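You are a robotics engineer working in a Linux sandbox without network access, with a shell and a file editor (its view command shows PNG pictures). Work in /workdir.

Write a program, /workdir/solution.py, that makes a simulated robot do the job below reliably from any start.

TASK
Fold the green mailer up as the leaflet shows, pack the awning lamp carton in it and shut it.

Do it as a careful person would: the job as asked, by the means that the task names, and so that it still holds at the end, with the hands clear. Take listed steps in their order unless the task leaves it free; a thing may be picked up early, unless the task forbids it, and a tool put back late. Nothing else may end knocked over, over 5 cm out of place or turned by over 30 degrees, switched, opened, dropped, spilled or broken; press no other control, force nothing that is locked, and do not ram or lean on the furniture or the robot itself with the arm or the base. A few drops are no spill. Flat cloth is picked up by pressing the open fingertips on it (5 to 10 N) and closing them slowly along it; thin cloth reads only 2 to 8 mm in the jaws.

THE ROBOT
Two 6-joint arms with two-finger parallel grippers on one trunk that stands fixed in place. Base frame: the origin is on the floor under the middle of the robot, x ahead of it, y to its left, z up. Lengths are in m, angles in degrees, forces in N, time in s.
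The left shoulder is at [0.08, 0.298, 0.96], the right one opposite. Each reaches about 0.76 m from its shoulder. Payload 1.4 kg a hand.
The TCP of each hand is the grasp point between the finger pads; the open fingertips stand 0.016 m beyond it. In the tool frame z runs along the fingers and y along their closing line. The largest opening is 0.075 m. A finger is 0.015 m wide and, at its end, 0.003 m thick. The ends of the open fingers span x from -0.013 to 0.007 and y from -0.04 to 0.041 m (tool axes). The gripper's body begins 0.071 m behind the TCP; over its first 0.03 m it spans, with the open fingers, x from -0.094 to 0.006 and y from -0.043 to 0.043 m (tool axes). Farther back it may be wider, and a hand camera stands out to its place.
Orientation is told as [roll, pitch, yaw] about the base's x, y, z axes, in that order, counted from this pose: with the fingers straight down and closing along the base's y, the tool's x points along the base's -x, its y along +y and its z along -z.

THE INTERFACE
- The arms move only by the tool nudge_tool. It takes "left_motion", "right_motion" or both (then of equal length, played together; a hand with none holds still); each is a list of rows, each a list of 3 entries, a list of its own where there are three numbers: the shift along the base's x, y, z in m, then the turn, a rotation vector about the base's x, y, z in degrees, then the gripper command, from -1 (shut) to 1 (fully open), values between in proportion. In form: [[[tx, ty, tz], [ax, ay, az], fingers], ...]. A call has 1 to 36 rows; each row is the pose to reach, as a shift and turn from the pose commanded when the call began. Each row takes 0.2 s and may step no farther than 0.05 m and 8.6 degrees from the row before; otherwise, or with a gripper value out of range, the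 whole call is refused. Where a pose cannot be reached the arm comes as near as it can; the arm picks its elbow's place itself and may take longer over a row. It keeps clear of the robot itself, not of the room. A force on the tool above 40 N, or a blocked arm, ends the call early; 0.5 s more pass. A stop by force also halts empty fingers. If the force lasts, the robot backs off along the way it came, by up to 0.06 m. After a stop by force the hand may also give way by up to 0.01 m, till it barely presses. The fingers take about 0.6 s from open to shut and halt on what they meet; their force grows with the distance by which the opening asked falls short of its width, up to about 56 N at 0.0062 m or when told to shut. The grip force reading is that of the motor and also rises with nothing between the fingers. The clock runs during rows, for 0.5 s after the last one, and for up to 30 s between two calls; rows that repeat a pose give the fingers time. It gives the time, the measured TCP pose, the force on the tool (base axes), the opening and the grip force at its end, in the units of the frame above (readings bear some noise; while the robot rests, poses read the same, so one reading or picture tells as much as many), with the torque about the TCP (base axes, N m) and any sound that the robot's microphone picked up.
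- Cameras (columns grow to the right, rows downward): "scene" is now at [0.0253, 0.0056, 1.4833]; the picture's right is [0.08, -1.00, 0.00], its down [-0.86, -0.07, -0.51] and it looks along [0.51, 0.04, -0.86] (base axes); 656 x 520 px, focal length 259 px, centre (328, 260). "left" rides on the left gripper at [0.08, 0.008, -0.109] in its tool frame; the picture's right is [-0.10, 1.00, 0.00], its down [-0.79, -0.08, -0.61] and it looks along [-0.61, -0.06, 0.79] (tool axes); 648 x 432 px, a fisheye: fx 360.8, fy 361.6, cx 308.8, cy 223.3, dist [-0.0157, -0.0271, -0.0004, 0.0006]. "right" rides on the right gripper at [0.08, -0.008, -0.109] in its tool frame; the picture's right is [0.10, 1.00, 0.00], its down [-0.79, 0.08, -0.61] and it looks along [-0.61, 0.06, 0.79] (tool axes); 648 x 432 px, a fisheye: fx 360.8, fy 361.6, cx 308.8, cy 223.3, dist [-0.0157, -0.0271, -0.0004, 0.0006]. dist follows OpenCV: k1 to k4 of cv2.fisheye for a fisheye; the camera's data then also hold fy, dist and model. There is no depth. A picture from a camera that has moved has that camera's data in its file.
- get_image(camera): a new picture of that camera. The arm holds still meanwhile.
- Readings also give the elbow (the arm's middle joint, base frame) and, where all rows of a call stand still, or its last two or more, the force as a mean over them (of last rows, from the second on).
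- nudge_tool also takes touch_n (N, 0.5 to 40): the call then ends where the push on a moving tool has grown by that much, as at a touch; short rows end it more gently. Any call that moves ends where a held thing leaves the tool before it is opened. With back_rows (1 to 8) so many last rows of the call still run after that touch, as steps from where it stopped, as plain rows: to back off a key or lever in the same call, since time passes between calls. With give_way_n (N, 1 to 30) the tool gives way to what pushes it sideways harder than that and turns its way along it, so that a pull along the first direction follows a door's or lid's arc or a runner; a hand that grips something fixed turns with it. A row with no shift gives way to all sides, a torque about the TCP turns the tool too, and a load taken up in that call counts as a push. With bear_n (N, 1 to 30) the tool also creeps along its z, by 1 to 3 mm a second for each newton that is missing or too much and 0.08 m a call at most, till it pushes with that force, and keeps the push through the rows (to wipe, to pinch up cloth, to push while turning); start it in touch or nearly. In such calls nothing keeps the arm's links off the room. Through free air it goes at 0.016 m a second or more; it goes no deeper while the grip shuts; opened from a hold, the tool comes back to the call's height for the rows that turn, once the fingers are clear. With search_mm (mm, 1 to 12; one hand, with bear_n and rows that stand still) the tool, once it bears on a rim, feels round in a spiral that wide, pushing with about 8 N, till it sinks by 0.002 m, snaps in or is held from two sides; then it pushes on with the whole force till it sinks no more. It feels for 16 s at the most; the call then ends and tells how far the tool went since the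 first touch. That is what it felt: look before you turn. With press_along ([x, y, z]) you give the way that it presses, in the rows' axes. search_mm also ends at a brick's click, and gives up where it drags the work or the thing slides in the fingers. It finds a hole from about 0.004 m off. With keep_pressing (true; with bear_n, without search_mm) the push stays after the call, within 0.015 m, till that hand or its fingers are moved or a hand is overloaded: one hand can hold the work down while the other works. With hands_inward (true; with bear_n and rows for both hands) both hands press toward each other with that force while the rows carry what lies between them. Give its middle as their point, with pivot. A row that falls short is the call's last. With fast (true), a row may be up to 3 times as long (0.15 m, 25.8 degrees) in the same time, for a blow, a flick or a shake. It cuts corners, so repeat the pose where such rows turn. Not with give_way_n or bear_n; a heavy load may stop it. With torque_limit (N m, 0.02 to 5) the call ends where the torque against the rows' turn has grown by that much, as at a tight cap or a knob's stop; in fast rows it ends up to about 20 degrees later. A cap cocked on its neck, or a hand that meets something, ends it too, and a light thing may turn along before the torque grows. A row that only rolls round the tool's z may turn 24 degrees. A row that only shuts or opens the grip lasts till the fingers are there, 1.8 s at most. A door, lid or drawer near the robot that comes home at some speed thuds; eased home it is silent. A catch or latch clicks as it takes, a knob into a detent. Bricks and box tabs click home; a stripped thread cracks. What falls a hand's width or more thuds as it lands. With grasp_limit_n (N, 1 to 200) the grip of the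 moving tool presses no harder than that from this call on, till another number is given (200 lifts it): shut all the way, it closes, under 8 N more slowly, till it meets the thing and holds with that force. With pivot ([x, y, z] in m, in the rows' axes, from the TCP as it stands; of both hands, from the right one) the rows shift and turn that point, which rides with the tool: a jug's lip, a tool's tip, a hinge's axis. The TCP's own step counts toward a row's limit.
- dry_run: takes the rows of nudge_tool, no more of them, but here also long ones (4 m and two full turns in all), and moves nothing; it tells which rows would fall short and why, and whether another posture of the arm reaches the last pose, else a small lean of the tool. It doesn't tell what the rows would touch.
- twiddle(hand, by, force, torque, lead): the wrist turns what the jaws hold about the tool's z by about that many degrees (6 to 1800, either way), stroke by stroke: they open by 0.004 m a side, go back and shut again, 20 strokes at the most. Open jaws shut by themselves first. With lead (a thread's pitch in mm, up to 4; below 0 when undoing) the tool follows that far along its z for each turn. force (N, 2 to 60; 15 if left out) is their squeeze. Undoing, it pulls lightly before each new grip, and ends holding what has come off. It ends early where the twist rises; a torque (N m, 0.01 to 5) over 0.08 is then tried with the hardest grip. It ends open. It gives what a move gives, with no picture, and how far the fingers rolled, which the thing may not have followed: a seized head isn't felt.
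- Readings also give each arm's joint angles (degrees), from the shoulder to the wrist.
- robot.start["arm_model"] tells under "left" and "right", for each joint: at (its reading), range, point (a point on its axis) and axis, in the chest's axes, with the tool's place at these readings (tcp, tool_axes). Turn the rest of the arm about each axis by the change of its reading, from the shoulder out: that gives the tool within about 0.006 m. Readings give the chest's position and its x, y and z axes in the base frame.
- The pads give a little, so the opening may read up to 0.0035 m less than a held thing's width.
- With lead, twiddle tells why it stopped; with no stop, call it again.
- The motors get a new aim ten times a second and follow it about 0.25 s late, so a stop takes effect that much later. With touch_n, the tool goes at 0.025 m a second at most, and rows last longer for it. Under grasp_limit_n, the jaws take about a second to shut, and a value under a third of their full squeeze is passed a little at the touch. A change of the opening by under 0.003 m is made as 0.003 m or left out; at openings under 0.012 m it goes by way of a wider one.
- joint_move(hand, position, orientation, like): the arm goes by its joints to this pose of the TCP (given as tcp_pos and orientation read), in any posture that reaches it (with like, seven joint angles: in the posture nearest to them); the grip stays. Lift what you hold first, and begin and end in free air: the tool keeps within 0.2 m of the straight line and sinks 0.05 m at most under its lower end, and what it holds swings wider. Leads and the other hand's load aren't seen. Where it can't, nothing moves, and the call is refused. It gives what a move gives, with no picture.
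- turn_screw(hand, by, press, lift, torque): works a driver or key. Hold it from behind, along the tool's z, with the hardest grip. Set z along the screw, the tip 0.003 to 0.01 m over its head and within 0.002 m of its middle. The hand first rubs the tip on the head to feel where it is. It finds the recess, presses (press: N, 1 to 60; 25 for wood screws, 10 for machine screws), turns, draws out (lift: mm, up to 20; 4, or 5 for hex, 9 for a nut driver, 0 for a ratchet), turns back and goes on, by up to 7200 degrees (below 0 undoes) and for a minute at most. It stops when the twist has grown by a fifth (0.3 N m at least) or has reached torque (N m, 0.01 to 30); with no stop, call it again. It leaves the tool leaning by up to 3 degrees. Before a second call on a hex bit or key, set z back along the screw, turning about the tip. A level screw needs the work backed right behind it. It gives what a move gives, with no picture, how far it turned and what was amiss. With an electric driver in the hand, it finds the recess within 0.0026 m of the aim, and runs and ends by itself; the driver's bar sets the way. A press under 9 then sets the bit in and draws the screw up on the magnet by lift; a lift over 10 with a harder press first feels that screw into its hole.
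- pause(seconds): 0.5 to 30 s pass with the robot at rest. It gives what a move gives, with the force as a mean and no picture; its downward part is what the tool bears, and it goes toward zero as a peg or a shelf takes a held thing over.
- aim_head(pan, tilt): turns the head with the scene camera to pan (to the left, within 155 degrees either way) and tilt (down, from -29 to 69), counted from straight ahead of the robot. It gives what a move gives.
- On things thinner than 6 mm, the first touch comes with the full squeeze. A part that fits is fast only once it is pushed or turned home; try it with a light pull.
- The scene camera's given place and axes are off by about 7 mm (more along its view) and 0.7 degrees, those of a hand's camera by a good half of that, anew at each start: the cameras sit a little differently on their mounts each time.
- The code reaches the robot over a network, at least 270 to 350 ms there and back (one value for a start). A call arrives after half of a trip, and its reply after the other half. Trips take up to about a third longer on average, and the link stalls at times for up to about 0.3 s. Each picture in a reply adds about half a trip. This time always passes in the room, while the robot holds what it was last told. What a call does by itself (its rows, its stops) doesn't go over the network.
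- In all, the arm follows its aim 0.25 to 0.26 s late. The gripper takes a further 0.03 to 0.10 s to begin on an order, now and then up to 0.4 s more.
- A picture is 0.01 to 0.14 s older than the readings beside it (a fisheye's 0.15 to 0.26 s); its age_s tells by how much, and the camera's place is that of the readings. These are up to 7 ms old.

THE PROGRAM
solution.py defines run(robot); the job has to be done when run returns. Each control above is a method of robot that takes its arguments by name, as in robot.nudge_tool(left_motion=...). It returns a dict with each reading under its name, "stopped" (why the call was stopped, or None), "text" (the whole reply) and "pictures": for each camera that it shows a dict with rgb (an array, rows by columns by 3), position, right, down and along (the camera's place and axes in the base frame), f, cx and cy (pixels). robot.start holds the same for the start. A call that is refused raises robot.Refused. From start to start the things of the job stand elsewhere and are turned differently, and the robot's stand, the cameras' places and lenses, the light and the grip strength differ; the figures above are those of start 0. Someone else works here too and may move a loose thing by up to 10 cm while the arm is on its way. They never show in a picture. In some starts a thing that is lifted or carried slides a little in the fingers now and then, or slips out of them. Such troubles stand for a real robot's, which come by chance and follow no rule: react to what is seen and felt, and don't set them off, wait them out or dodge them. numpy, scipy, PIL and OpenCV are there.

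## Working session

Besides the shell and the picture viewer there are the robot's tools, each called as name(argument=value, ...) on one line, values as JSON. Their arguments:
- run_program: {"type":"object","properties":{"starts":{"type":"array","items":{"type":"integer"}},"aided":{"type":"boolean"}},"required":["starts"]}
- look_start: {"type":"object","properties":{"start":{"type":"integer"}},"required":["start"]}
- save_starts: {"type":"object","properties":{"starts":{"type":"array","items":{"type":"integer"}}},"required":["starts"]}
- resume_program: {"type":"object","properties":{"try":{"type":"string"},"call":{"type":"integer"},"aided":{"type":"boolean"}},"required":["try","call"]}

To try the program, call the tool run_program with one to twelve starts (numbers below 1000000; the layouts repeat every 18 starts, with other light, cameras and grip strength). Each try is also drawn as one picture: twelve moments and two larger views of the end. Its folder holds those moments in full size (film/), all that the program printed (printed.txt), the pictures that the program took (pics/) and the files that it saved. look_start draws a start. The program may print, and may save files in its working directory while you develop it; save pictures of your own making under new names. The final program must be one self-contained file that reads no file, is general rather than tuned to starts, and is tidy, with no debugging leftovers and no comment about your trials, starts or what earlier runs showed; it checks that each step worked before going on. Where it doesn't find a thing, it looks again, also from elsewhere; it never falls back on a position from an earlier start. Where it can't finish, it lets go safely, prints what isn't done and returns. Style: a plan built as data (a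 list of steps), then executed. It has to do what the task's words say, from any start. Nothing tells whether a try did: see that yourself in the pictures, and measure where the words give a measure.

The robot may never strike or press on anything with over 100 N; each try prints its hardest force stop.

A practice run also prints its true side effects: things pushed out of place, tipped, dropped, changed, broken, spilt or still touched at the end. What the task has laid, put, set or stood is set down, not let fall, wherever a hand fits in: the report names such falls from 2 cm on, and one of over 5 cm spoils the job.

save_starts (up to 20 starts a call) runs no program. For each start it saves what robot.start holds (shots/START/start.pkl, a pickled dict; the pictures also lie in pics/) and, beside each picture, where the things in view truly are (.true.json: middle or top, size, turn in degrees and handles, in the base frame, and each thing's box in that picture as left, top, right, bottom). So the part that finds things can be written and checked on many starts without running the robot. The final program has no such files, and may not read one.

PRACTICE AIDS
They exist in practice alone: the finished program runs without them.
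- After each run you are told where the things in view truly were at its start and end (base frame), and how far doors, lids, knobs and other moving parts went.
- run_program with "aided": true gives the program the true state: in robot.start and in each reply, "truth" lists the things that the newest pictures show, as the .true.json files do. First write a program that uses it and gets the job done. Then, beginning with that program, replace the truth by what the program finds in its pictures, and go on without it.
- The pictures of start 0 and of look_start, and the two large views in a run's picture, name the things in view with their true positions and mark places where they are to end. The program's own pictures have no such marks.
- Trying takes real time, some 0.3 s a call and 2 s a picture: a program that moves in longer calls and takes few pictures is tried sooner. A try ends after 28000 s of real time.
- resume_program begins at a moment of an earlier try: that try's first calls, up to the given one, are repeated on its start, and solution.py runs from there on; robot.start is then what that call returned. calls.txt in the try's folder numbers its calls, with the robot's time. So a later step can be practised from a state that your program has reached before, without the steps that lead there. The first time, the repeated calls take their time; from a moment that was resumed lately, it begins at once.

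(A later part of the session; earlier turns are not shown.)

```bash
cd /workdir && cat exp/steps.py
```

```text
def crease(name, angles={}):
    """A panel's crease in the mailer's frame: a point on it, and its direction."""
    parent, point, axis, _ = PANELS[name]
    M = fold(angles)[parent]
    return apply(M, vec(*point, CARD / 2)), M[:3, :3] @ vec(*axis, 0)


def steps(a, b, size):
    return np.linspace(a, b, int(np.ceil(abs(b - a) / size)) + 1)[1:]


def along(w, distance):
    return w.but(shift=distance * w.T[:3, 2])


def slack(w):
    return w.but(push=(0, 0, 0), twist=(0, 0, 0))


def place_at(x, y, yaw):
    return pose(rz(np.radians(yaw)), (x, y, 0.74))


def rim_planes(outline):
    corners = cv2.convexHull(np.float32(outline))[:, 0].astype(float)
    edges = np.roll(corners, -1, 0) - corners
    normals = edges[:, ::-1] * (1, -1) / np.linalg.norm(edges, axis=1, keepdims=True)
    return normals, np.sum(normals * corners, 1)


RIMS = {name: rim_planes(panel[3]) for name, panel in PANELS.items()}


def beside(name, points):
    """How far outside a panel's rim points of the flat blank lie; below 0 on the panel."""
    return (points[:, :2] @ RIMS[name][0].T - RIMS[name][1]).max(1)


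def card_clearance(placed, points):
    """How far points lie from the nearest panel."""
    local = {name: apply(inverse(M), points) for name, M in placed.items()}
    return np.min([np.hypot(np.maximum(beside(name, p), 0), p[:, 2] - CARD / 2) for name, p in local.items()], 0) - CARD / 2


def room(job, arm, w, placed=None, whole=False):
    """How much room an arm has at a way: to its joints' limits, the robot's body, the table, the other arm and the card."""
    q, turning = solve(arm.side, job.box @ w.T)
    read, other = q - arm.offset + arm.strain(q, w.carried(job.box)), job.other(arm)
    centres, as_read = balls(arm.side, q, w.opening), balls(arm.side, read, w.opening)
    radius = BALL_RADIUS - (0 if whole else WORKING)
    found = [0.15 * min(turning, (read - JOINT_LOW).min(), (JOINT_HIGH - read).min(), 1.35 - abs(q[4])), body_clearance(arm.side, as_read),
             (centres[:, 2] - radius - job.box[2, 3]).min(), arm_clearance(as_read, balls(other.side, other.aim, other.opening))]
    if placed:
        found.append((card_clearance(placed, apply(inverse(job.box), centres)) - radius).min())
    return min(found)


def first_with_room(job, arm, options, make, need=0.012):
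    """The first option whose ways leave the arm room enough, else the one that leaves most.
    `make` gives an option's ways, each with the crease angles that have changed by then."""
    rooms = []
    for option in options:
        rooms.append(min(room(job, arm, w, fold({**job.angle, **angles})) for w, angles in make(option)))
        if rooms[-1] >= need:
            break
    if max(rooms) < need or len(rooms) > 1: print('   option', int(np.argmax(rooms)), 'of', len(options), round(max(rooms), 3))
    return options[int(np.argmax(rooms))]


def by_joints(job, arm, a, b):
    """Ways from one way to another with the tool's place going straight and the wrist's joints turning evenly."""
    qa, qb = (solve(arm.side, job.box @ w.T)[0] for w in (a, b))
    count = int(max(gap(a.T, b.T)[0] / 0.045, np.abs(qb - qa).max() / 0.135)) + 1
    return [Way(pose(job.box[:3, :3].T @ forward(arm.side, qa + t * (qb - qa))[:3, :3], a.toward(b, t).T[:3, 3]),
                a.toward(b, t).opening) for t in np.arange(1, count + 1) / count]


def travel(job, arm, goal):
    """Takes the hand through free air, by the shortest of some detours that keeps it clear of everything."""
    if goal.opening < arm.opening - 0.01:
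        job.go(arm, slack(job.now(arm)).but(opening=goal.opening), grip=200)
    here, placed = slack(job.now(arm)), fold(job.angle)

    def lifted(w, height, shift):
        return w.but(shift=UP * max(0, height - w.T[2, 3]) + shift)

    shifts = [vec(0, 0, 0), -0.05 * AWAY, 0.07 * arm.out - 0.03 * AWAY, 0.04 * AWAY]
    routes = [[here, lifted(here, h, a), lifted(goal, h, b), goal] for h in (0.08, 0.12, 0.16, 0.2, 0.25) for a in shifts for b in shifts]
    routes.sort(key=lambda r: sum(gap(a.T, b.T)[0] for a, b in zip(r, r[1:])))
    ends = [(w.T[:3, 3], room(job, arm, w, placed, True)) for w in (here, goal)]
    best, most = None, -np.inf
    for route in routes:
        path, spare = [w for a, b in zip(route, route[1:]) for w in by_joints(job, arm, a, b)], 0.0
        for w in path:
            need = min([0.025] + [free - 0.002 + 0.15 * np.linalg.norm(w.T[:3, 3] - p) for p, free in ends])
            spare = min(spare, room(job, arm, w, placed, True) - need)
            if spare <= most:
                break
        if spare > most:
            best, most = path, spare
        if most == 0:
            break
    if most < 0 or min(f for _, f in ends) < 0.005: print('   travel spare', round(most, 3), [round(f, 3) for _, f in ends])
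    job.go(arm, *best, step=0.047, degrees=8.2)


def park(job, arm):
    job.refresh()
    travel(job, arm, way(vec(0.3, -0.46 * MIRROR[arm.side], 0.95), leaning(vec(-1, 0, 0), 0, vec(-1, 0, 0)), OPEN).carried(inverse(job.box)))


def pry_way(name, option, z, lean, push=(0, 0, 0), opening=OPEN, inward=0.0):
    """The open hand over a flat panel, one fingertip just short of its crease and the other just beyond its end."""
    root, out, length, camera = STARTS[name]
    a = np.radians(option[1])
    return way(root + (length + 0.006 - OPEN + inward) * out + (z + 0.006 * abs(np.sin(a))) * UP, leaning(out, lean, camera) @ ry(-a), opening, -out, push=push)


def pry_option(job, arm, name):
    return first_with_room(job, arm, [(tilt, slant) for tilt in (38, 33) for slant in range(0, 41, 4)], lambda o: [
        (pry_way(name, o, z, lean, -f * UP), {}) for z, lean, f in ((0.06, 3, 0), (0, 3, 0), (0, 3, 11), (0, -o[0], 11), (0.04, -o[0], 0))])


def pry(job, arm, name, again=2):
    """Starts a flat panel: one finger holds its root down, the other lifts its end by friction."""
    job.refresh()
    _, out, length, _ = STARTS[name]
    option, variant = pry_option(job, arm, name), job.memo.get('variant', 0)

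    def at(*args, **more):
        return pry_way(name, option, *args, **more)

    level = 3.0
    travel(job, arm, at(0.05, level))
    job.look(arm)
    job.go(arm, at(0.022, level), step=0.02)
    job.look(arm)
    press = -min(15, *(0.054 / give(job, arm, at(0, a), UP) for a in (level, -option[0]))) * UP
    job.go(arm, at(0.009, level), *[at(CARD, level, t * press) for t in (0, 0.2, 0.45, 0.7, 1, 1)], step=0.004)
    job.show('landed')
    if variant == 0:
        job.go(arm, *[at(CARD, a, press, length - 0.003, 0.003) for a in (1.2, 1.2, 0.6, 0.6)], grip=200)
        job.show('narrowed')
        leans, inward = [0, -1.5, *np.linspace(-4, -option[0], 10)], 0.005
    else:
        leans, inward = [*np.arange(level, -2, -0.4), -2.8, -4, -5.7, *np.linspace(-8, -option[0], 10)], 0.003
    job.go(arm, *[at(CARD + 0.0025 * np.sin(np.radians(max(0, -a))), a, press, length, inward).but(opening=0) for a in leans], grip=round(-0.42 * press[2], 1), must=False)
    print('   press', press[2].round(1), option, variant)
    job.show('tilted')
    here = job.now(arm).but(opening=OPEN)
    here = here.but(shift=(OPEN - arm.opening + 0.004) / 2 * np.sign(here.T[:3, 1] @ out) * here.T[:3, 1])
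    job.go(arm, here.but(push=0.5 * here.push), slack(here).but(shift=0.005 * UP), slack(here).but(shift=0.04 * UP), at(0.07, -10), grip=200)
    job.show('pried')
    job.refresh()
    if job.angle[name] < 8 and again:
        job.memo['variant'] = 1 - variant
        return pry(job, arm, name, again - 1)
    job.expect(job.angle[name] > 8, 'pry')


# Where a flat panel is started: a point on its crease, the way to its end, its length, and the camera's side.
STARTS = {"front": (vec(-0.035, -HALF_V, 0), -AWAY, 0.0629, -RIGHT),
          **{f"{side} inner": (s * INNER_U * RIGHT, s * RIGHT, 0.061, -AWAY) for side, s in MIRROR.items()},
          **{f"{side} wing": (vec(s * WING_U, 0.208, 0), s * RIGHT, 0.0542, -AWAY) for side, s in MIRROR.items()}}


def hold(job, arm, spot, postures, force=10, opening=0, ahead={}):
    """Presses the floor down with the fingertips; a posture is (bearing of the camera from the robot's side outward, lean)."""
    job.refresh()

    def make(posture):
        a = np.radians(posture[0])
        camera = np.sin(a) * arm.out - np.cos(a) * AWAY
        return way(spot + 0.004 * UP, leaning(camera, posture[1], camera), opening)

    w = make(first_with_room(job, arm, postures, lambda p: [(make(p), ahead), (make(p).but(shift=0.08 * UP), {})]))
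    force = min(force, 0.055 / give(job, arm, w, UP))
    travel(job, arm, w.but(shift=0.07 * UP))
    job.look(arm)
    job.go(arm, w.but(shift=0.016 * UP, pace=0.025), w.but(pace=GENTLE), *[w.but(push=-f * force * UP) for f in (0.1, 0.3, 0.6, 1)])
    job.show('holds')


def let_go(job, arm):
    here = job.now(arm)
    free = slack(here)
    top = first_with_room(job, arm, [free.but(shift=h * UP + d * (arm.out - AWAY)) for h in (0.12, 0.09, 0.06) for d in (0, 0.02)], lambda w: [(w, {})])
    job.go(arm, here.but(push=0.5 * here.push), free, free.but(shift=0.03 * UP), top)


def spring(name, angle, start=0.0):
    """The moment with which a crease resists when it is folded on from where it rested."""
    length = {"front": 0.21, "back": 0.21, "lid": 0.19, "flap": 0.185, "ear": 0.058, "outer": 0.133, "top": 0.127, "wing": 0.12, "inner": 0.127}
    sense = np.sign(angle - start)
    bent = sense * angle - max(sense * start, 0.59 * (sense * angle - 15))
    return sense * STIFFNESS * length[name.split()[-1]] * np.radians(bent + min(5, bent))


STIFFNESS = 1.0
FINGER_PROFILE = np.array([(-0.07, -0.094, 0.027), (-0.055, -0.075, 0.025), (-0.033, -0.045, 0.016), (-0.0111, -0.026, 0.0073), (0.016, -0.0076, 0.0025)])
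SHUT_FINGERS = np.array([(x, side * np.interp(z, *FINGER_PROFILE[:, [0, 2]].T), z - TIP) for z in np.linspace(-0.07, 0.016, 44)
                         for x in np.linspace(np.interp(z, *FINGER_PROFILE[:, :2].T), 0.006, 9) for side in (-1, 1)])


def behind(names, angles, point, R):
    """Where the tip of shut fingers is when they touch panels from outside, as near to a point of the first as can be."""
    placed = fold(angles)
    tip, normal = apply(placed[names[0]], point), placed[names[0]][:3, 2]
    sunk = 0.0
    for name in names:
        points = apply(inverse(placed[name]), tip + SHUT_FINGERS @ R.T)
        sunk = max([sunk, *points[beside(name, points) < 0, 2]])
    return tip - sunk * normal, normal


def settle(job, arm, most=8):
    """Pushes harder or softer, by as much as the hand has stopped short of its way or gone beyond it."""
    here = job.now(arm)
    if not here.push.any():
        return
    direction = job.box[:3, :3] @ unit(here.push)
    J = jacobian(arm.side, arm.joints + arm.offset)[:3]
    short = (arm.wanted().T - arm.measured())[:3, 3] @ direction
    more = np.clip(short / (direction @ (J / JOINT_STIFFNESS) @ J.T @ direction), 0, most)
    if short > 0.002:
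        print('   settle', round(short * 1000, 1), 'mm', np.linalg.norm(here.push).round(1), '+', more.round(1), 'N')
        job.go(arm, *[here.but(push=here.push + t * more * unit(here.push)) for t in (0.5, 1, 1)])


def sweep(job, arm, name, near, far, postures, to, also=(), wait=0, slant=0):
    """Shut fingers get behind a panel and fold it. They touch at `near`, or toward `far` while the table is in the way."""
    job.refresh()
    pivot, axis = crease(name, job.angle)

    def at(angle, R, loaded=True):
        R = R @ ry(-np.radians(slant) * (angle - start) / (to - start))
        angles = {**job.angle, name: angle}
        edge = end_at(angle)
        lowest = 0.005 + (0.85 * (end_at(min(angle, 60))[2] - end_at(start)[2]) if angle < 90 and flat else 0)
        for t in np.linspace(0, 1, 25):
            aimed = vec(*near, 0) * (1 - t) + t * vec(*far, 0)
            tip, normal = behind((name, *also), angles, aimed, R)
            if tip[2] >= lowest:
                break
        on_edge = np.clip(normal @ R[:, 2] / -0.3, 0, 1)
        toward = unit(normal - 0.65 * on_edge * (normal @ R[:, 2]) * R[:, 2])
        lever = max(np.cross(tip + on_edge * (edge - tip) - pivot, toward) @ axis, 0.03)
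        return way(np.maximum(tip, (-1, -1, 0.004)), R, 0, push=loaded * toward * spring(name, angle, start) / lever)

    def end_at(angle):
        return apply(fold({**job.angle, name: angle})[(name, *also)[-1]], vec(*far, 0))

    start = job.angle[name]
    M = fold(job.angle)[name]
    outward = M[:3, :3] @ unit(vec(*far, 0) - vec(*near, 0))
    flat = M[2, 2] > 0.85
    aside = unit(outward * (1, 1, 0)) if flat else unit(0.6 * outward - M[:3, 2] * (1, 1, 0))
    k = first_with_room(job, arm, range(len(postures)), lambda k: [w for R in [postures[k]] for w in (
        (at(start, R).but(shift=0.018 * aside), {}), (at(start, R).but(shift=0.018 * aside + 0.05 * UP), {}),
        *[(at(a, R), {name: a}) for a in np.linspace(start, to, 5)])], need=0.012)
    R = postures[k]
    under = at(start, R, False)
    travel(job, arm, under.but(shift=0.018 * aside + 0.05 * UP))
    job.look(arm)
    path = [at(a, R) for a in steps(start, to, 7)]
    approach = [under.but(shift=a * aside + b * UP, pace=c) for a, b, c in ((0.018, 0.015, STEADY), (0.013, 0.003, GENTLE), (0, 0, 0.006))]
    if flat:
        approach = slip_under(under, aside)
    job.go(arm, *approach, *path[:3], step=0.015)
    job.show('started')
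    approach, path = [], path[3:]
    job.go(arm, *approach, *path, path[-1], step=0.015)
    settle(job, arm)
    job.show('swept')
    if wait:
        job.note(job.robot.pause(seconds=wait))
    rest = rest_after(to) - 10
    free = at(rest, R, False)
    job.go(arm, *[at(a, R, False) for a in steps(to, rest, 25)], along(free, -0.03).but(shift=0.01 * UP), along(free, -0.04).but(shift=0.06 * UP), step=0.02)
    job.show('left')


def slanted(R, slants):
    return [R @ ry(-np.radians(a)) for a in slants]


# The course of a roll: all three creases together, the outer wall, the hand's lean, its push inward and down.
ROLL = np.array([(100, 30, 55, 0.3, 0), (140, 55, 55, 0.5, 0), (158, 72, 48, 1.2, 0.3), (178, 91, 30, 2.2, 0.8),
                 (205, 91, 18, 1, 1.8), (235, 91, 0, 0, 2), (270, 91, 0, 0, 2)])


def roll(job, arm, stay, v=-0.012):
    """One finger rolls the inner wall over the ears and down while the other raises the outer wall; then they squeeze it home."""
    job.refresh()
    names = outer, top, inner = [f"{arm.side} {n}" for n in ("outer", "top", "inner")]
    s, first = MIRROR[arm.side], vec(*(job.angle[n] for n in names))
    start = first.sum()

    def course(turned):
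        return [np.interp(turned, ROLL[:, 0], column) for column in ROLL.T[1:]]

    def angles(turned):
        rise, done = course(turned)[0], min(1, (turned - start) / max(20, 150 - start))
        return dict(zip(names, (1 - done) * first * turned / start + done * vec(rise, (turned - rise) / 2, (turned - rise) / 2)))

    def at(turned, slant, loaded=True):
        _, lean, inward, down = course(turned)
        R, placed = leaning(arm.out, lean, -AWAY) @ ry(-np.radians(slant)), fold(angles(turned))
        tip = behind([inner], angles(turned), vec(s * (INNER_U + 0.044), v, 0), R)[0]
        across = R[:, 1] * np.sign(R[:, 1] @ arm.out)
        to_wall = -apply(inverse(placed[outer]), tip)[2] / min(-1e-3, placed[outer][:3, 2] @ across)
        opening = np.interp(turned, (145, 165), (OPEN, min(OPEN, to_wall)))
        return way(tip, R, opening, -arm.out, push=-loaded * (inward * arm.out + down * UP))

    slant = first_with_room(job, arm, range(6, 35, 4), lambda g: [(at(start, g).but(shift=0.02 * arm.out), {})] + [
        (at(a, g), angles(a)) for a in (140, 160, 200, 235, 270)])
    beside_it = at(start, slant, False).but(shift=0.02 * arm.out)
    travel(job, arm, beside_it.but(shift=0.02 * arm.out + 0.03 * UP))
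    job.look(arm)
    job.go(arm, beside_it, *[at(a, slant) for a in steps(start, 180, 7)], step=0.015, grip=20)
    settle(job, arm)
    job.show('over')
    job.go(arm, *[at(a, slant) for a in steps(180, 225, 6)], step=0.015)
    job.show('half')
    job.go(arm, *[at(a, slant) for a in steps(225, 270, 6)], *[at(270, slant).but(opening=0)] * 3, step=0.015)
    job.show('squeezed')
    job.expect(0.004 < arm.opening < 0.015, 'roll')
    job.go(arm, *[at(270, slant).but(opening=0, push=-3 * UP)] * 2, grip=200)
    if not stay:
        unpinch(job, arm)


def slip_under(under, aside):
    """Ways by which shut fingers come down beside a raised edge and slide under it along the table."""
    low = under.but(shift=-0.002 * UP)
    return [under.but(shift=0.018 * aside + 0.015 * UP, pace=STEADY), low.but(shift=0.015 * aside, pace=GENTLE),
            low.but(shift=0.015 * aside, push=-1.5 * UP), low.but(push=-UP - aside, pace=0.005)]


def unpinch(job, arm):
    here = slack(job.now(arm))
    job.go(arm, here, here.but(opening=0.03), here.but(opening=0.03), along(here, -0.06).but(opening=0.03, shift=0.02 * UP), grip=200)
    job.show('let go')


def give(job, arm, w, direction):
    """How far the soft joints let the tool yield for each newton from a direction."""
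    J = jacobian(arm.side, solve(arm.side, job.box @ w.T)[0])[:3]
    return np.linalg.norm((J / JOINT_STIFFNESS) @ J.T @ job.box[:3, :3] @ direction)


def relax(job, arm):
    """Takes the sideways strain out of an arm."""
    here = job.now(arm)
    job.go(arm, here.but(shift=(inverse(job.box) @ arm.measured() - here.T)[:3, 3] * (0.8, 0.8, 0)), step=0.01)


def rest_after(angle):
    return 0.59 * max(0, angle - 15)


def stand_by(job, arm):
    """Lifts a hand and takes it aside, out of the other's way."""
    job.refresh()
    if arm.push.any():
        let_go(job, arm)
    travel(job, arm, way(0.24 * arm.out - 0.04 * AWAY + 0.15 * UP, leaning(arm.out - AWAY, 25, 0.3 * arm.out - AWAY), OPEN))


def pinching(name, angles, slant, opening=0.0, deep=0.024):
    """A hand whose jaws have a side panel's end between them; with slant the wrist lies toward the robot."""
    root, out, length, camera = STARTS[name]
    M = fold(angles)[name]
    return way(apply(M, root + (length - deep) * out + CARD / 2 * UP), M[:3, :3] @ aim(-out, camera) @ ry(-np.radians(slant)), opening)


def loaded(w, angles, start, names):
    """A pinching hand's way with the least push and twist that hold creases at their angles."""
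    tip, arm_of_twist = apply(w.T, vec(0, 0, TIP)), 0.015
    rows = [np.r_[np.cross(axis, tip - pivot), arm_of_twist * axis] for pivot, axis in (crease(n, angles) for n in names)]
    effort = np.linalg.lstsq(rows, [spring(n, angles[n], start[n]) for n in names], rcond=None)[0]
    return w.but(push=effort[:3], twist=arm_of_twist * effort[3:])


def pinch(job, arm, name, angles, slant):
    """Takes a panel's end between the jaws; one that lies low is scooped up to the angle given."""
    low = angles[name] != job.angle[name]
    around = pinching(name, angles, slant, 0.056 if low else 0.036)
    aside = unit(-around.T[:3, 2] * (1, 1, 0)) if low else -around.T[:3, 2]
    travel(job, arm, around.but(shift=0.03 * aside + 0.04 * UP if low else 0.06 * aside))
    job.look(arm)
    if low:
        lowest = around.T[2, 3] + TIP * around.T[2, 2] - 0.03 * abs(around.T[2, 1]) - 0.007 * abs(around.T[2, 0])
        around = around.but(shift=(0.002 - lowest) * UP)
        job.go(arm, *slip_under(around, aside))
    else:
        job.go(arm, along(around, -0.04), around, step=0.02)
    job.go(arm, *[around.but(opening=0)] * 3, grip=200)
    job.show('pinched')
    job.expect(0.0005 < arm.opening < 0.006, 'pinch')
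    job.refresh()


def drag(job, arm, name, goal):
    """Takes a started panel and draws the flat blank to a place by it."""
    job.refresh()
    moved = inverse(job.box) @ goal
    option = first_with_room(job, arm, [(a, g) for g in range(0, 41, 5) for a in (45, 52)], lambda o: [
        (pinching(name, {**job.angle, name: o[0]}, o[1], 0.056).but(shift=h * UP).carried(M), {}) for h in (0, 0.04) for M in (np.eye(4), moved)])
    pinch(job, arm, name, {**job.angle, name: option[0]}, option[1])
    shift_to(job, arm, goal)
    job.go(arm, slack(job.now(arm)).but(opening=0.05), job.now(arm).but(opening=0.05, shift=0.03 * STARTS[name][1] + 0.02 * UP), job.now(arm).but(opening=0.05, shift=0.04 * STARTS[name][1] + 0.06 * UP))
    job.show('let go')


def shift_to(job, arm, goal):
    for _ in range(3):
        job.refresh()
        if gap(job.box, goal)[0] < 0.008 and gap(job.box, goal)[1] < 0.035:
            break
        job.go(arm, job.now(arm).carried(inverse(job.box) @ goal), step=0.02)
        job.show('dragged')
    job.refresh()


def raise_back(job, arm, wall=155, lid=35):
    """Carries the lid by a wing so that the back wall is folded over forward and the lid backward."""
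    job.refresh()
    name, start = arm.side + " wing", dict(job.angle)

    def angles(t):
        back = start["back"] + t * (wall - start["back"])
        return {**start, "back": back, "lid": min(back, lid * (0.4 + 0.6 * t)) - back}

    def at(state, slant):
        return pinching(name, state, slant, deep=0.028)

    slant = first_with_room(job, arm, range(0, 41, 5), lambda g: [(along(at(start, g), -0.06).but(opening=0.036), {})] + [(at(angles(t), g), angles(t)) for t in (0, 0.3, 0.6, 1)])
    pinch(job, arm, name, start, slant)
    for a, b in ((0, 0.3), (0.3, 0.58), (0.58, 0.78), (0.78, 0.9), (0.9, 1)):
        job.go(arm, *[loaded(at(angles(t), slant), angles(t), start, ["back", "lid"]) for t in steps(a, b, 0.04)], step=0.015)
        job.show('stage'); print('      want', round(angles(b)['back']), round(angles(b)['lid']), 'err', ((inverse(job.box) @ arm.measured() - job.now(arm).T)[:3, 3] * 1e3).round(), 'ff', job.now(arm).push.round(1))
    settle(job, arm)
    job.show('swept')
    end = angles(1)
    rest = {**start, "back": rest_after(end["back"]), "lid": -rest_after(-end["lid"])}
    job.go(arm, *[at({n: end[n] + t * (rest[n] - end[n]) for n in end}, slant) for t in steps(0, 1, 0.12)], step=0.02)
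    job.show('rests')
```

```bash
cd /workdir && cat exp/m5.py exp/job.py src/model.py
```

```text
def leave(job,arm): let_go(job,arm); park(job,arm)
def move_on(job,arm,goal):
    shift_to(job,arm,goal); unpinch(job,arm)
def plan(job):
    s=job.memo.setdefault('side','left' if job.box[1,3]>0 else 'right'); L=job.arms[s]; R=job.other(L); o=L.out; m=MIRROR[s]
    if 'variant' not in job.memo: job.memo['variant']=SIM.P.get('variant',0) if SIM else int(job.robot.start['pictures']['scene']['f']*10)%2
    W=(SIM and SIM.P.get('W')) or globals().get('WORK',(0.41,0.17,-90)); W=(W[0],-m*W[1],W[2] if m<0 else -180-W[2]); W1=(0.32,*W[1:])
    across=[(b,l) for l in (25,35,45) for b in (90,70,50,30)]; far=[(b,l) for l in (40,35,46) for b in (90,70,50,30)]
    def flap(a): g=MIRROR[a.side]; return (sweep,a,a.side+' outer',(g*0.158,-0.005),(g*0.238,-0.005),slanted(leaning(a.out,45,-AWAY),range(8,41,4)),92,(a.side+' top',a.side+' inner'))
    def front_ear(a): g=MIRROR[a.side]; return (sweep,a,a.side+' front ear',(g*0.148,-0.1),(g*0.166,-0.1),[leaning(a.out,l,c) for l in (15,25,35,5) for c in (a.out,a.out-0.5*AWAY,a.out-AWAY)],168)
    def back_ear(a): g=MIRROR[a.side]; return (sweep,a,a.side+' back ear',(g*0.147,0.1),(g*0.1665,0.1),[leaning(-AWAY+k*a.out,l,-AWAY+c*a.out) for l in (15,25,35) for k in (0.5,1,2,0) for c in (0,1,5)],168)
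    def wing(a): g=MIRROR[a.side]; return (sweep,a,a.side+' wing',(g*0.134,0.208),(g*0.150,0.208),slanted(leaning(a.out,40,-AWAY),range(0,41,4)),170)
    def holder(a,u=0.02,v=-0.005,f=14): return (hold,a,u*a.out+v*AWAY,across,f)
    return [(park,R),(pry,L,s+' wing'),(drag,L,s+' wing',place_at(*W1)),(pry,L,R.side+' wing'),(stand_by,L),   #0..4
      holder(R,0.03,0.19,10),wing(L),(stand_by,R),holder(L,0.02,0.18,10),wing(R),(stand_by,L),                     #5..10
      holder(R,0.0,-0.035),(raise_back,L),(let_go,R),(move_on,L,place_at(*W)),(park,R),                             #11..15
      (pry,L,s+' inner'),(pry,L,R.side+' inner'),(pry,L,'front'),(stand_by,L),                                      #16..19
      (hold,R,-0.05*o+0.014*AWAY,far,14),
      (sweep,L,'front',(-m*0.0,-0.116),(-m*0.0,-0.1285),[leaning(-AWAY,l,o) for l in (35,30,25,20,15,10)],160,(),0,38),
      front_ear(L),back_ear(L),(stand_by,R),holder(L),front_ear(R),back_ear(R),                                     #22..27
      flap(R),(roll,R,False),(stand_by,L),holder(R),flap(L),(roll,L,False),(park,L),(leave,R)]                      #28..35
def main(job):
    P=plan(job); a,b=(SIM and SIM.P.get('range')) or globals().get('RANGE',(0,99))
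    for k,(f,*args) in list(enumerate(P))[a:b]:
        print('==',k,f.__name__,args[0].side,args[1] if len(args)>1 and isinstance(args[1],str) else ''); f(job,*args)
import pickle
np.set_printoptions(precision=4, suppress=True, linewidth=170)
_out=open('log.txt','w')
def print(*a): _out.write(' '.join(map(str,a))+'\n'); _out.flush()
SIM=globals().get('SIM')
GRID=[vec(0,0,0,a,b,c)*np.pi/180 for a in sorted(np.arange(-7.5,7.6,1.5),key=abs) for b in sorted(np.arange(-7.5,7.6,1.5),key=abs) for c in (0,-4,4)]
SHORT={'front wall':'front','back wall':'back','lid':'lid','tuck flap':'flap'}
for _s in SIDES:
    SHORT.update({_s+' front ear':_s+' front ear',_s+' back ear':_s+' back ear',_s+' outer wall':_s+' outer',_s+' wall top':_s+' top',_s+' inner wall':_s+' inner',_s+' lid wing':_s+' wing'})
ABBR={n:''.join(w[0] for w in n.split()).upper() if ' ' in n else n for n in PANELS}
class Failed(Exception): pass
class Job(Rig):
    def __init__(self,robot):
        super().__init__(robot); self.angles={n:0.0 for n in PANELS if n!='floor'}; self.when={}; self.calls=0; self.log=[]; self.states={}; self.seen=set(); self.t0=time.time(); self.memo={}; self.shown={}
        self.truth(robot.start); self.box=self.true_box; self.angle=dict(self.angles)
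        if not (SIM and SIM.P.get('blind')) and 'STATE' not in globals():
            for s,a in self.arms.items(): a.mount=fit_mount(View(robot.start['pictures'][s]),s,0.075)[0]
        if 'STATE' in globals():
            st=pickle.loads(STATE)
            for s in SIDES: self.arms[s].__dict__.update(st.pop(s))
            self.__dict__.update(st)
    def truth(self,r):
        for t in r.get('truth') or []:
            n=t['name'][13:]
            if t['name']=='green mailer': self.true_box=pose(rz(np.radians(t['yaw'])),[t['centre'][0],t['centre'][1],0.74]); self.tilt=(t['tilt'],round(t['centre'][2]*1e3-741.5))
            elif n in SHORT: self.angles[SHORT[n]]=t['now']; self.when[SHORT[n]]=self.calls
            elif 'carton' in t['name']: self.carton=t
    def state(self): return pickle.dumps({**{s:vars(self.arms[s]) for s in SIDES},**{k:getattr(self,k) for k in ('calls','seen','box','angle','angles','true_box','memo')}})
    def note(self,r):
        (super().note(r) if 'left_opening' in r else None); self.truth(r); self.calls+=1; self.states[self.calls]=self.state()
        extra=[l for l in r['text'].split('\n') if l.strip() and not l.startswith(('left_','right_','chest','head','time_s','stops so far','left joints','right joints'))]
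        if extra and not r.get('pictures'): print('   TEXT',self.calls,' '.join(extra)[:230])
        self.log.append(dict(call=self.calls,want={s:a.want for s,a in self.arms.items()},offset={s:a.offset for s,a in self.arms.items()},r=r,box=self.true_box,angles=dict(self.angles)))
    def go(self,arm,*ways,step=FAST,degrees=0,must=True,**kw):
        ways=[w.but(pace=min(w.pace,step)) for w in ways]
        for w in ways:
            q,room=solve(arm.side,self.box@w.T)
            if room<0 and not SIM: print('   NO ROOM',arm.side,np.degrees(q).round()); break
        self.expect(self.move({arm:[w.carried(self.box) for w in ways]},**kw) or not must,'stopped')
    def expect(self,ok,what):
        if not ok: raise Failed(what)
    def now(self,arm): return arm.wanted().carried(inverse(self.box))
    def tips(self,arm):
        T=inverse(self.true_box)@(SIM.body(arm.side+'T') if SIM else arm.measured())
        return apply(T,vec(0,0,TIP))
    def show(self,tag,**kw):
        if not SIM and globals().get('PICS') and tag not in ('tilted','pinched','caught','landed','narrowed','stage'):
            for c in PICS: self.note(self.robot.get_image(camera=c))
        B=self.true_box
        print(f"[{self.calls}] {tag} {self.reply['time_s']:.0f}s @{B[0,3]*1e3:.0f},{B[1,3]*1e3:.0f},{np.degrees(np.arctan2(B[1,0],B[0,0])):.0f}"+(f' tilt{self.tilt}' if self.tilt[0] or abs(self.tilt[1])>1 else ''),
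              ' '.join(f"{s[0]}{(self.tips(a)*1e3).round().astype(int).tolist()}w{a.opening*1e3:.0f}".replace(' ','') for s,a in self.arms.items() if self.tips(a)[2]<0.2),
              ' '.join(f'{ABBR[k]}={v:.0f}' for k,v in self.angles.items() if abs(v-self.shown.get(k,0))>2.5))
        self.shown={k:v if abs(v-self.shown.get(k,0))>2.5 else self.shown.get(k,0) for k,v in self.angles.items()}
        if SIM and SIM.P.get('film'): SIM.film.append((tag,SIM.shot(**{**SIM.P.get('view',{}),**kw})))
    def look(self,arm):
        s=arm.side
        if SIM and SIM.P.get('blind'):
            self.note(self.robot.pause(seconds=0.2)); self.box=self.true_box; self.angle=dict(self.angles); e=SIM.P.get('err',0)
            arm.offset=solve(s,pose(p=SIM.rng.normal(0,e,3))@SIM.body(s+'T'))[0]-arm.joints; return
        r=self.robot.get_image(camera=s); self.note(r); V=View(r['pictures'][s]); self.box=self.true_box; self.angle=dict(self.angles)
        first=s not in self.seen; self.seen.add(s); q=arm.joints; M=arm.mount; dq0=arm.offset; C0=inverse(arm.measured()@M)@self.box; x0=np.zeros(6)
        if first:
            k=best_overlap(V,[nudged(x)@C0 for x in GRID],fold(self.angle))
            F=Fit([(V,lambda x:nudged(x)@C0)],lambda x:self.angle,[0.015]*3+[0.07]*3,GRID[k],reaches=(24,16,10,6))
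            x0=solve(s,self.box@inverse(nudged(F.x)@C0)@inverse(M))[0]-q-dq0
        F=Fit([(V,lambda x:inverse(forward(s,q+dq0+x)@M)@self.box)],lambda x:self.angle,np.radians([1,1,1,2,2,2])*(3 if first else 0.6),x0,reaches=(20,12,6,3))
        before=arm.measured()
        if F.count>30: arm.offset=dq0+F.x
        print('   look',s,F.count,round(F.rms,2),np.degrees(arm.offset).round(1),'moved',(self.box[:3,:3].T@(arm.measured()-before)[:3,3]*1000).round(1))
        self.states[self.calls]=self.state()
    def refresh(self): self.box=self.true_box; self.angle=dict(self.angles)
def run(robot):
    job=Job(robot)
    try: main(job)
    except Failed as e: job.show('FAILED '+str(e))
    except Exception:
        import traceback; print(traceback.format_exc())
    if not SIM: pickle.dump(dict(log=job.log,states=job.states),open('log.pkl','wb')); print('real',round(time.time()-job.t0))
    return job


# The mailer's frame: origin on the table under the middle of its floor, u to the right, v toward the lid, z up.
CARD = 0.003
HALF_U, HALF_V, WALL = 0.1083, 0.0665, 0.063
EAR_U, WING_U, TOP_U, INNER_U, END_U = 0.105, 0.0965, 0.1713, 0.1782, 0.2392
LID_V, FLAP_V, END_V = 0.1294, 0.2591, 0.3153


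def both_halves(points):
    return points + [(-u, v) for u, v in points[::-1]]


def make_panels():
    """name: (parent, point on the crease, direction of the crease, outline in the flat blank)"""
    panels = {
        "floor": (None, (0, 0), (1, 0), both_halves([(HALF_U, -HALF_V), (HALF_U, HALF_V)])),
        "front": ("floor", (0, -HALF_V), (-1, 0), both_halves(
            [(0.003, -0.119), (0.008, -0.1225), (0.0108, -LID_V), (EAR_U, -LID_V), (EAR_U, -HALF_V)])),
        "back": ("floor", (0, HALF_V), (1, 0), both_halves([(EAR_U, HALF_V), (EAR_U, LID_V)])),
        "lid": ("back", (0, LID_V), (1, 0), both_halves([(WING_U, LID_V), (WING_U, FLAP_V)])),
        "flap": ("lid", (0, FLAP_V), (1, 0), both_halves(
            [(0.0925, FLAP_V), (0.0918, 0.299), (0.0888, 0.3065), (0.083, 0.3122), (0.075, END_V)])),
    }
    ear = [(EAR_U, 0.0695), (0.162, 0.0695), (0.1674, 0.0745), (0.1674, 0.1118), (0.145, 0.1243), (EAR_U, 0.1272)]
    wing = [(WING_U, 0.133), (0.106, 0.1343), (0.1175, 0.1408), (0.131, 0.155), (0.141, 0.170), (0.1507, 0.188),
            (0.1507, 0.233), (WING_U, 0.2527)]
    for side, s in MIRROR.items():
        def add(name, parent, crease, outline):
            panels[f"{side} {name}"] = (parent, (s * crease, 0), (0, -s), [(s * u, v) for u, v in outline])
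        add("front ear", "front", EAR_U, [(u, -v) for u, v in ear])
        add("back ear", "back", EAR_U, ear)
        add("outer", "floor", HALF_U, [(HALF_U, -HALF_V), (TOP_U, -HALF_V), (TOP_U, HALF_V), (HALF_U, HALF_V)])
        add("top", f"{side} outer", TOP_U, [(TOP_U, -0.0635), (INNER_U, -0.0635), (INNER_U, 0.0635), (TOP_U, 0.0635)])
        add("inner", f"{side} top", INNER_U, [(INNER_U, -0.0632), (END_U, -0.0602), (END_U, 0.0602), (INNER_U, 0.0632)])
        add("wing", "lid", WING_U, wing)
    return panels


PANELS = make_panels()


def fold(angles):
    """Where each panel of the flat blank gets to, for crease angles in degrees."""
    placed = {"floor": np.eye(4)}
    for name, (parent, point, axis, _) in PANELS.items():
        if parent:
            R, pivot = turn(vec(*axis, 0) * np.radians(angles.get(name, 0.0))), vec(*point, CARD / 2)
            placed[name] = placed[parent] @ pose(R, pivot - R @ pivot)
    return placed


def trace_outline(outline, step=0.005):
    """Points along an outline with the outward direction at each, and the closed outline in short pieces."""
    corners = np.array(outline, float)
    following = np.roll(corners, -1, 0)
    sense = np.sign(np.sum(corners[:, 0] * following[:, 1] - corners[:, 1] * following[:, 0]))
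    points, outward, ring = [], [], []
    for a, b in zip(corners, following):
        n, d = max(1, round(np.linalg.norm(b - a) / step)), unit(b - a)
        points += [a + (b - a) * (i + 0.5) / n for i in range(n)]
        outward += [sense * vec(d[1], -d[0])] * n
        ring += [a + (b - a) * i / n for i in range(0, n, 3)]
    return [np.column_stack([x, np.full(len(x), z)]) for x, z in ((points, CARD / 2), (outward, 0), (ring, CARD / 2))]


OUTLINES = {name: trace_outline(panel[3]) for name, panel in PANELS.items()}
```

```bash
cd /workdir && cat src/motion.py && cat sim/run.py tools/sum.sh tools/tl.sh tools/bx.sh
```

```text
UP, RIGHT, AWAY = vec(0, 0, 1), vec(1, 0, 0), vec(0, 1, 0)
OPEN, TIP = 0.075, 0.0155
FAST, STEADY, GENTLE = 0.047, 0.015, 0.004
JOINT_FRICTION = np.radians([0.4, 0.88, 0.95, 1.05, 0.95, 1.0])
JOINT_STIFFNESS = vec(75, 75, 75, 13, 13, 10)


class Way:
    """A point on a hand's way: the tool's pose, the opening, the force and moment with which the fingertips push,
    and the longest row by which it is approached."""

    def __init__(self, T, opening, push=(0, 0, 0), twist=(0, 0, 0), pace=FAST):
        self.T, self.opening, self.push, self.twist, self.pace = T, opening, vec(*push), vec(*twist), pace

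    def carried(self, M):
        return self.but(T=M @ self.T, push=M[:3, :3] @ self.push, twist=M[:3, :3] @ self.twist)

    def but(self, shift=(0, 0, 0), **changes):
        return Way(**{**vars(self), "T": pose(p=shift) @ self.T, **changes})

    def toward(self, other, t):
        return Way(blend(self.T, other.T, t), other.opening if other.opening == 0 else
                   (1 - t) * self.opening + t * other.opening,
                   (1 - t) * self.push + t * other.push, (1 - t) * self.twist + t * other.twist)


def way(tip, R, opening, finger=None, **more):
    """The fingertips' middle at `tip`, or the inner edge of the end of the finger that lies toward `finger`."""
    across = 0 if finger is None else np.sign(R[:, 1] @ finger) * opening / 2
    return Way(pose(R, tip - R @ vec(0, across, TIP)), opening, **more)


def leaning(toward, degrees, camera):
    """Tool axes with the wrist leaning from the vertical toward a level direction."""
    a = np.radians(degrees)
    return aim(-np.sin(a) * unit(toward) - np.cos(a) * UP, camera)


def about(point, axis, degrees):
    R = turn(unit(axis) * np.radians(degrees))
    return pose(R, point - R @ point)


class Arm:
    """One arm: what it was told, what it reads, and how its true joint angles differ from those."""

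    def __init__(self, side, reply):
        self.side, self.out = side, MIRROR[side] * RIGHT
        self.offset = np.zeros(6)
        self.note(reply)
        self.asked = self.opening
        self.restart(reply)

    def note(self, reply):
        self.joints = solve(self.side, read_pose(reply, self.side))[0]
        self.opening, self.squeeze = reply[self.side + "_opening"], reply[self.side + "_gripper_force"]

    def restart(self, reply):
        self.command, self.want, self.aim = read_pose(reply, self.side), self.joints, self.joints
        self.lead, self.push, self.twist = np.zeros(6), np.zeros(3), np.zeros(3)

    def catch_up(self):
        """Infers what the arm is commanded to, after the robot has cut a motion short."""
        self.want, self.push, self.twist = self.joints, np.zeros(3), np.zeros(3)
        self.aim = self.joints + JOINT_FRICTION * self.lead
        self.command = forward(self.side, self.aim)

    def measured(self):
        return forward(self.side, self.joints + self.offset)

    def wanted(self):
        return Way(forward(self.side, self.want + self.offset), self.asked, self.push, self.twist)

    def command_for(self, goal):
        """The pose to command so that the soft joints, against their friction, bring the tool to the goal."""
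        q = np.clip(solve(self.side, goal.T)[0] - self.offset, JOINT_LOW, JOINT_HIGH)
        self.lead = np.clip(self.lead + (q - self.want) / np.radians(0.25), -1, 1)
        self.want, self.asked, self.push, self.twist = q, goal.opening, goal.push, goal.twist
        self.aim = np.clip(q + JOINT_FRICTION * self.lead + self.strain(q, goal), JOINT_LOW, JOINT_HIGH)
        return forward(self.side, self.aim)

    def strain(self, q, goal):
        """How far the joints yield under the push of a way."""
        wrench = np.r_[goal.push, goal.twist + np.cross(TIP * goal.T[:3, 2], goal.push)]
        return jacobian(self.side, q).T @ wrench / JOINT_STIFFNESS if wrench.any() else 0.0


class Rig:
    """The robot's two arms."""

    def __init__(self, robot):
        self.robot, self.reply = robot, robot.start
        self.arms = {side: Arm(side, robot.start) for side in SIDES}

    def note(self, reply):
        self.reply = reply
        for arm in self.arms.values():
            arm.note(reply)
            if reply["stopped"]:
                arm.restart(reply)

    def other(self, arm):
        return self.arms["left" if arm.side == "right" else "right"]

    def move(self, ways, grip=None):
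        """Takes each arm through its list of ways, given in the base frame; tells whether it got through unstopped."""
        count = max(map(len, ways.values()))
        ways = {arm: [arm.wanted()] + path + path[-1:] * (count - len(path)) for arm, path in ways.items()}
        rows = {arm: [] for arm in ways}
        last = {arm: arm.command for arm in ways}

        def parts(pairs, length, angle):
            return max(int(max(d / length, np.degrees(a) / angle)) + 1 for d, a in (gap(A, B) for A, B in pairs))

        for k in range(count):
            n = parts([(path[k].T, path[k + 1].T) for path in ways.values()], min(p[k + 1].pace for p in ways.values()), 8)
            for i in range(n):
                goals = {arm: arm.command_for(path[k].toward(path[k + 1], (i + 1) / n)) for arm, path in ways.items()}
                m = parts([(last[arm], goals[arm]) for arm in ways], 0.049, 8.4)
                for arm in ways:
                    rows[arm] += [(blend(last[arm], goals[arm], (j + 1) / m), arm.asked) for j in range(m)]
                last = goals
        for k in range(0, max(map(len, rows.values())), 36):
            motions = {"grasp_limit_n": grip} if grip else {}
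            for arm in ways:
                C, arm.command = arm.command, rows[arm][k:k + 36][-1][0]
                motions[arm.side + "_motion"] = [
                    [(T[:3, 3] - C[:3, 3]).tolist(), np.degrees(rotvec(T[:3, :3] @ C[:3, :3].T)).tolist(),
                     float(np.clip(2 * opening / OPEN - 1, -1, 1))] for T, opening in rows[arm][k:k + 36]]
            self.note(self.robot.nudge_tool(**motions))
            if self.reply["stopped"]:
                return False
            if "out of reach" in self.reply["text"]:
                for arm in ways:
                    arm.catch_up()
                return False
        return True
"""usage: run.py prog.py start [k=v ...]"""
import sys,time,os
sys.path[:0]=['/workdir/sim','/workdir/tools']
from world import *
from mont import montage
def trial(prog,start,out=None,extra={},**par):
    W=World(start,**par); out=out or f'/tmp/sim{start}'; os.makedirs(out,exist_ok=True); src=open(prog).read(); os.chdir(out)
    G={'SIM':W,**extra}; exec(compile(src,prog,'exec'),G); W.job=G['run'](W); return W,G
if __name__=='__main__':
    par={k:(v if k in('st','arm') else eval(v)) for k,v in (a.split('=',1) for a in sys.argv[3:])}; t=time.time(); par.setdefault('film',1); par.setdefault('blind',1); keep=par.pop('keep',20)
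    if 'st' in par: par['angles']=json.load(open('/workdir/sim/states.json'))[str(par.pop('st'))]
    W,G=trial(os.path.abspath(sys.argv[1]),int(sys.argv[2]),**par)
    print(open('log.txt').read()); print('sim',round(W.d.time),'real',round(time.time()-t),{k:round(v,2) for k,v in W.P.items() if k in('k','mu_f','mu_c','sett')})
    if W.film: montage([f for _,f in W.film][-keep:],'/workdir/out/film.png',cols=4,labels=[l for l,_ in W.film][-keep:])
    if getattr(W,'cuts',None): montage(W.cuts[-35:],'/workdir/out/cut.png',cols=7,labels=['']*35)
#!/bin/bash
# usage: sum.sh prog "opts" starts... : one line per start
p=$1; o=$2; shift; shift; echo "$@" | tr ' ' '\n' | xargs -P2 -I{} sh -c "python3 /workdir/sim/run.py $p {} $o > /tmp/o{}.txt 2>&1"
for s in "$@"; do f=/tmp/o$s.txt; if grep -q "FAILED\|Traceback" $f; then echo "$s FAIL $(grep '^==' $f | tail -1) | $(grep 'TEXT' $f | grep -v click | tail -1 | cut -c12-100) | $(grep 'FAILED\|Error' $f | tail -1 | cut -c1-110)"; else echo "$s ok clicks=$(grep -c click $f) $(grep '^END' $f | cut -c1-170) $(grep '^sim' $f | cut -c1-9)"; fi; done
#!/bin/bash
# usage: tl.sh "pattern" starts... : show own-sim logs from a pattern on
p=$1; shift; for s in "$@"; do echo "## $s"; if grep -q "^== $p " /tmp/o$s.txt; then sed -n "/^== $p /,\$p" /tmp/o$s.txt; else tail -9 /tmp/o$s.txt; fi | grep -v "look\|^$" | cut -c1-${W:-150}; done
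#!/bin/bash
# usage: bx.sh out.py files...
o=$1; shift; cd /workdir; cat src/kin.py src/cam.py src/model.py src/body.py src/fit.py src/mount.py src/motion.py exp/job.py "$@" > $o
```

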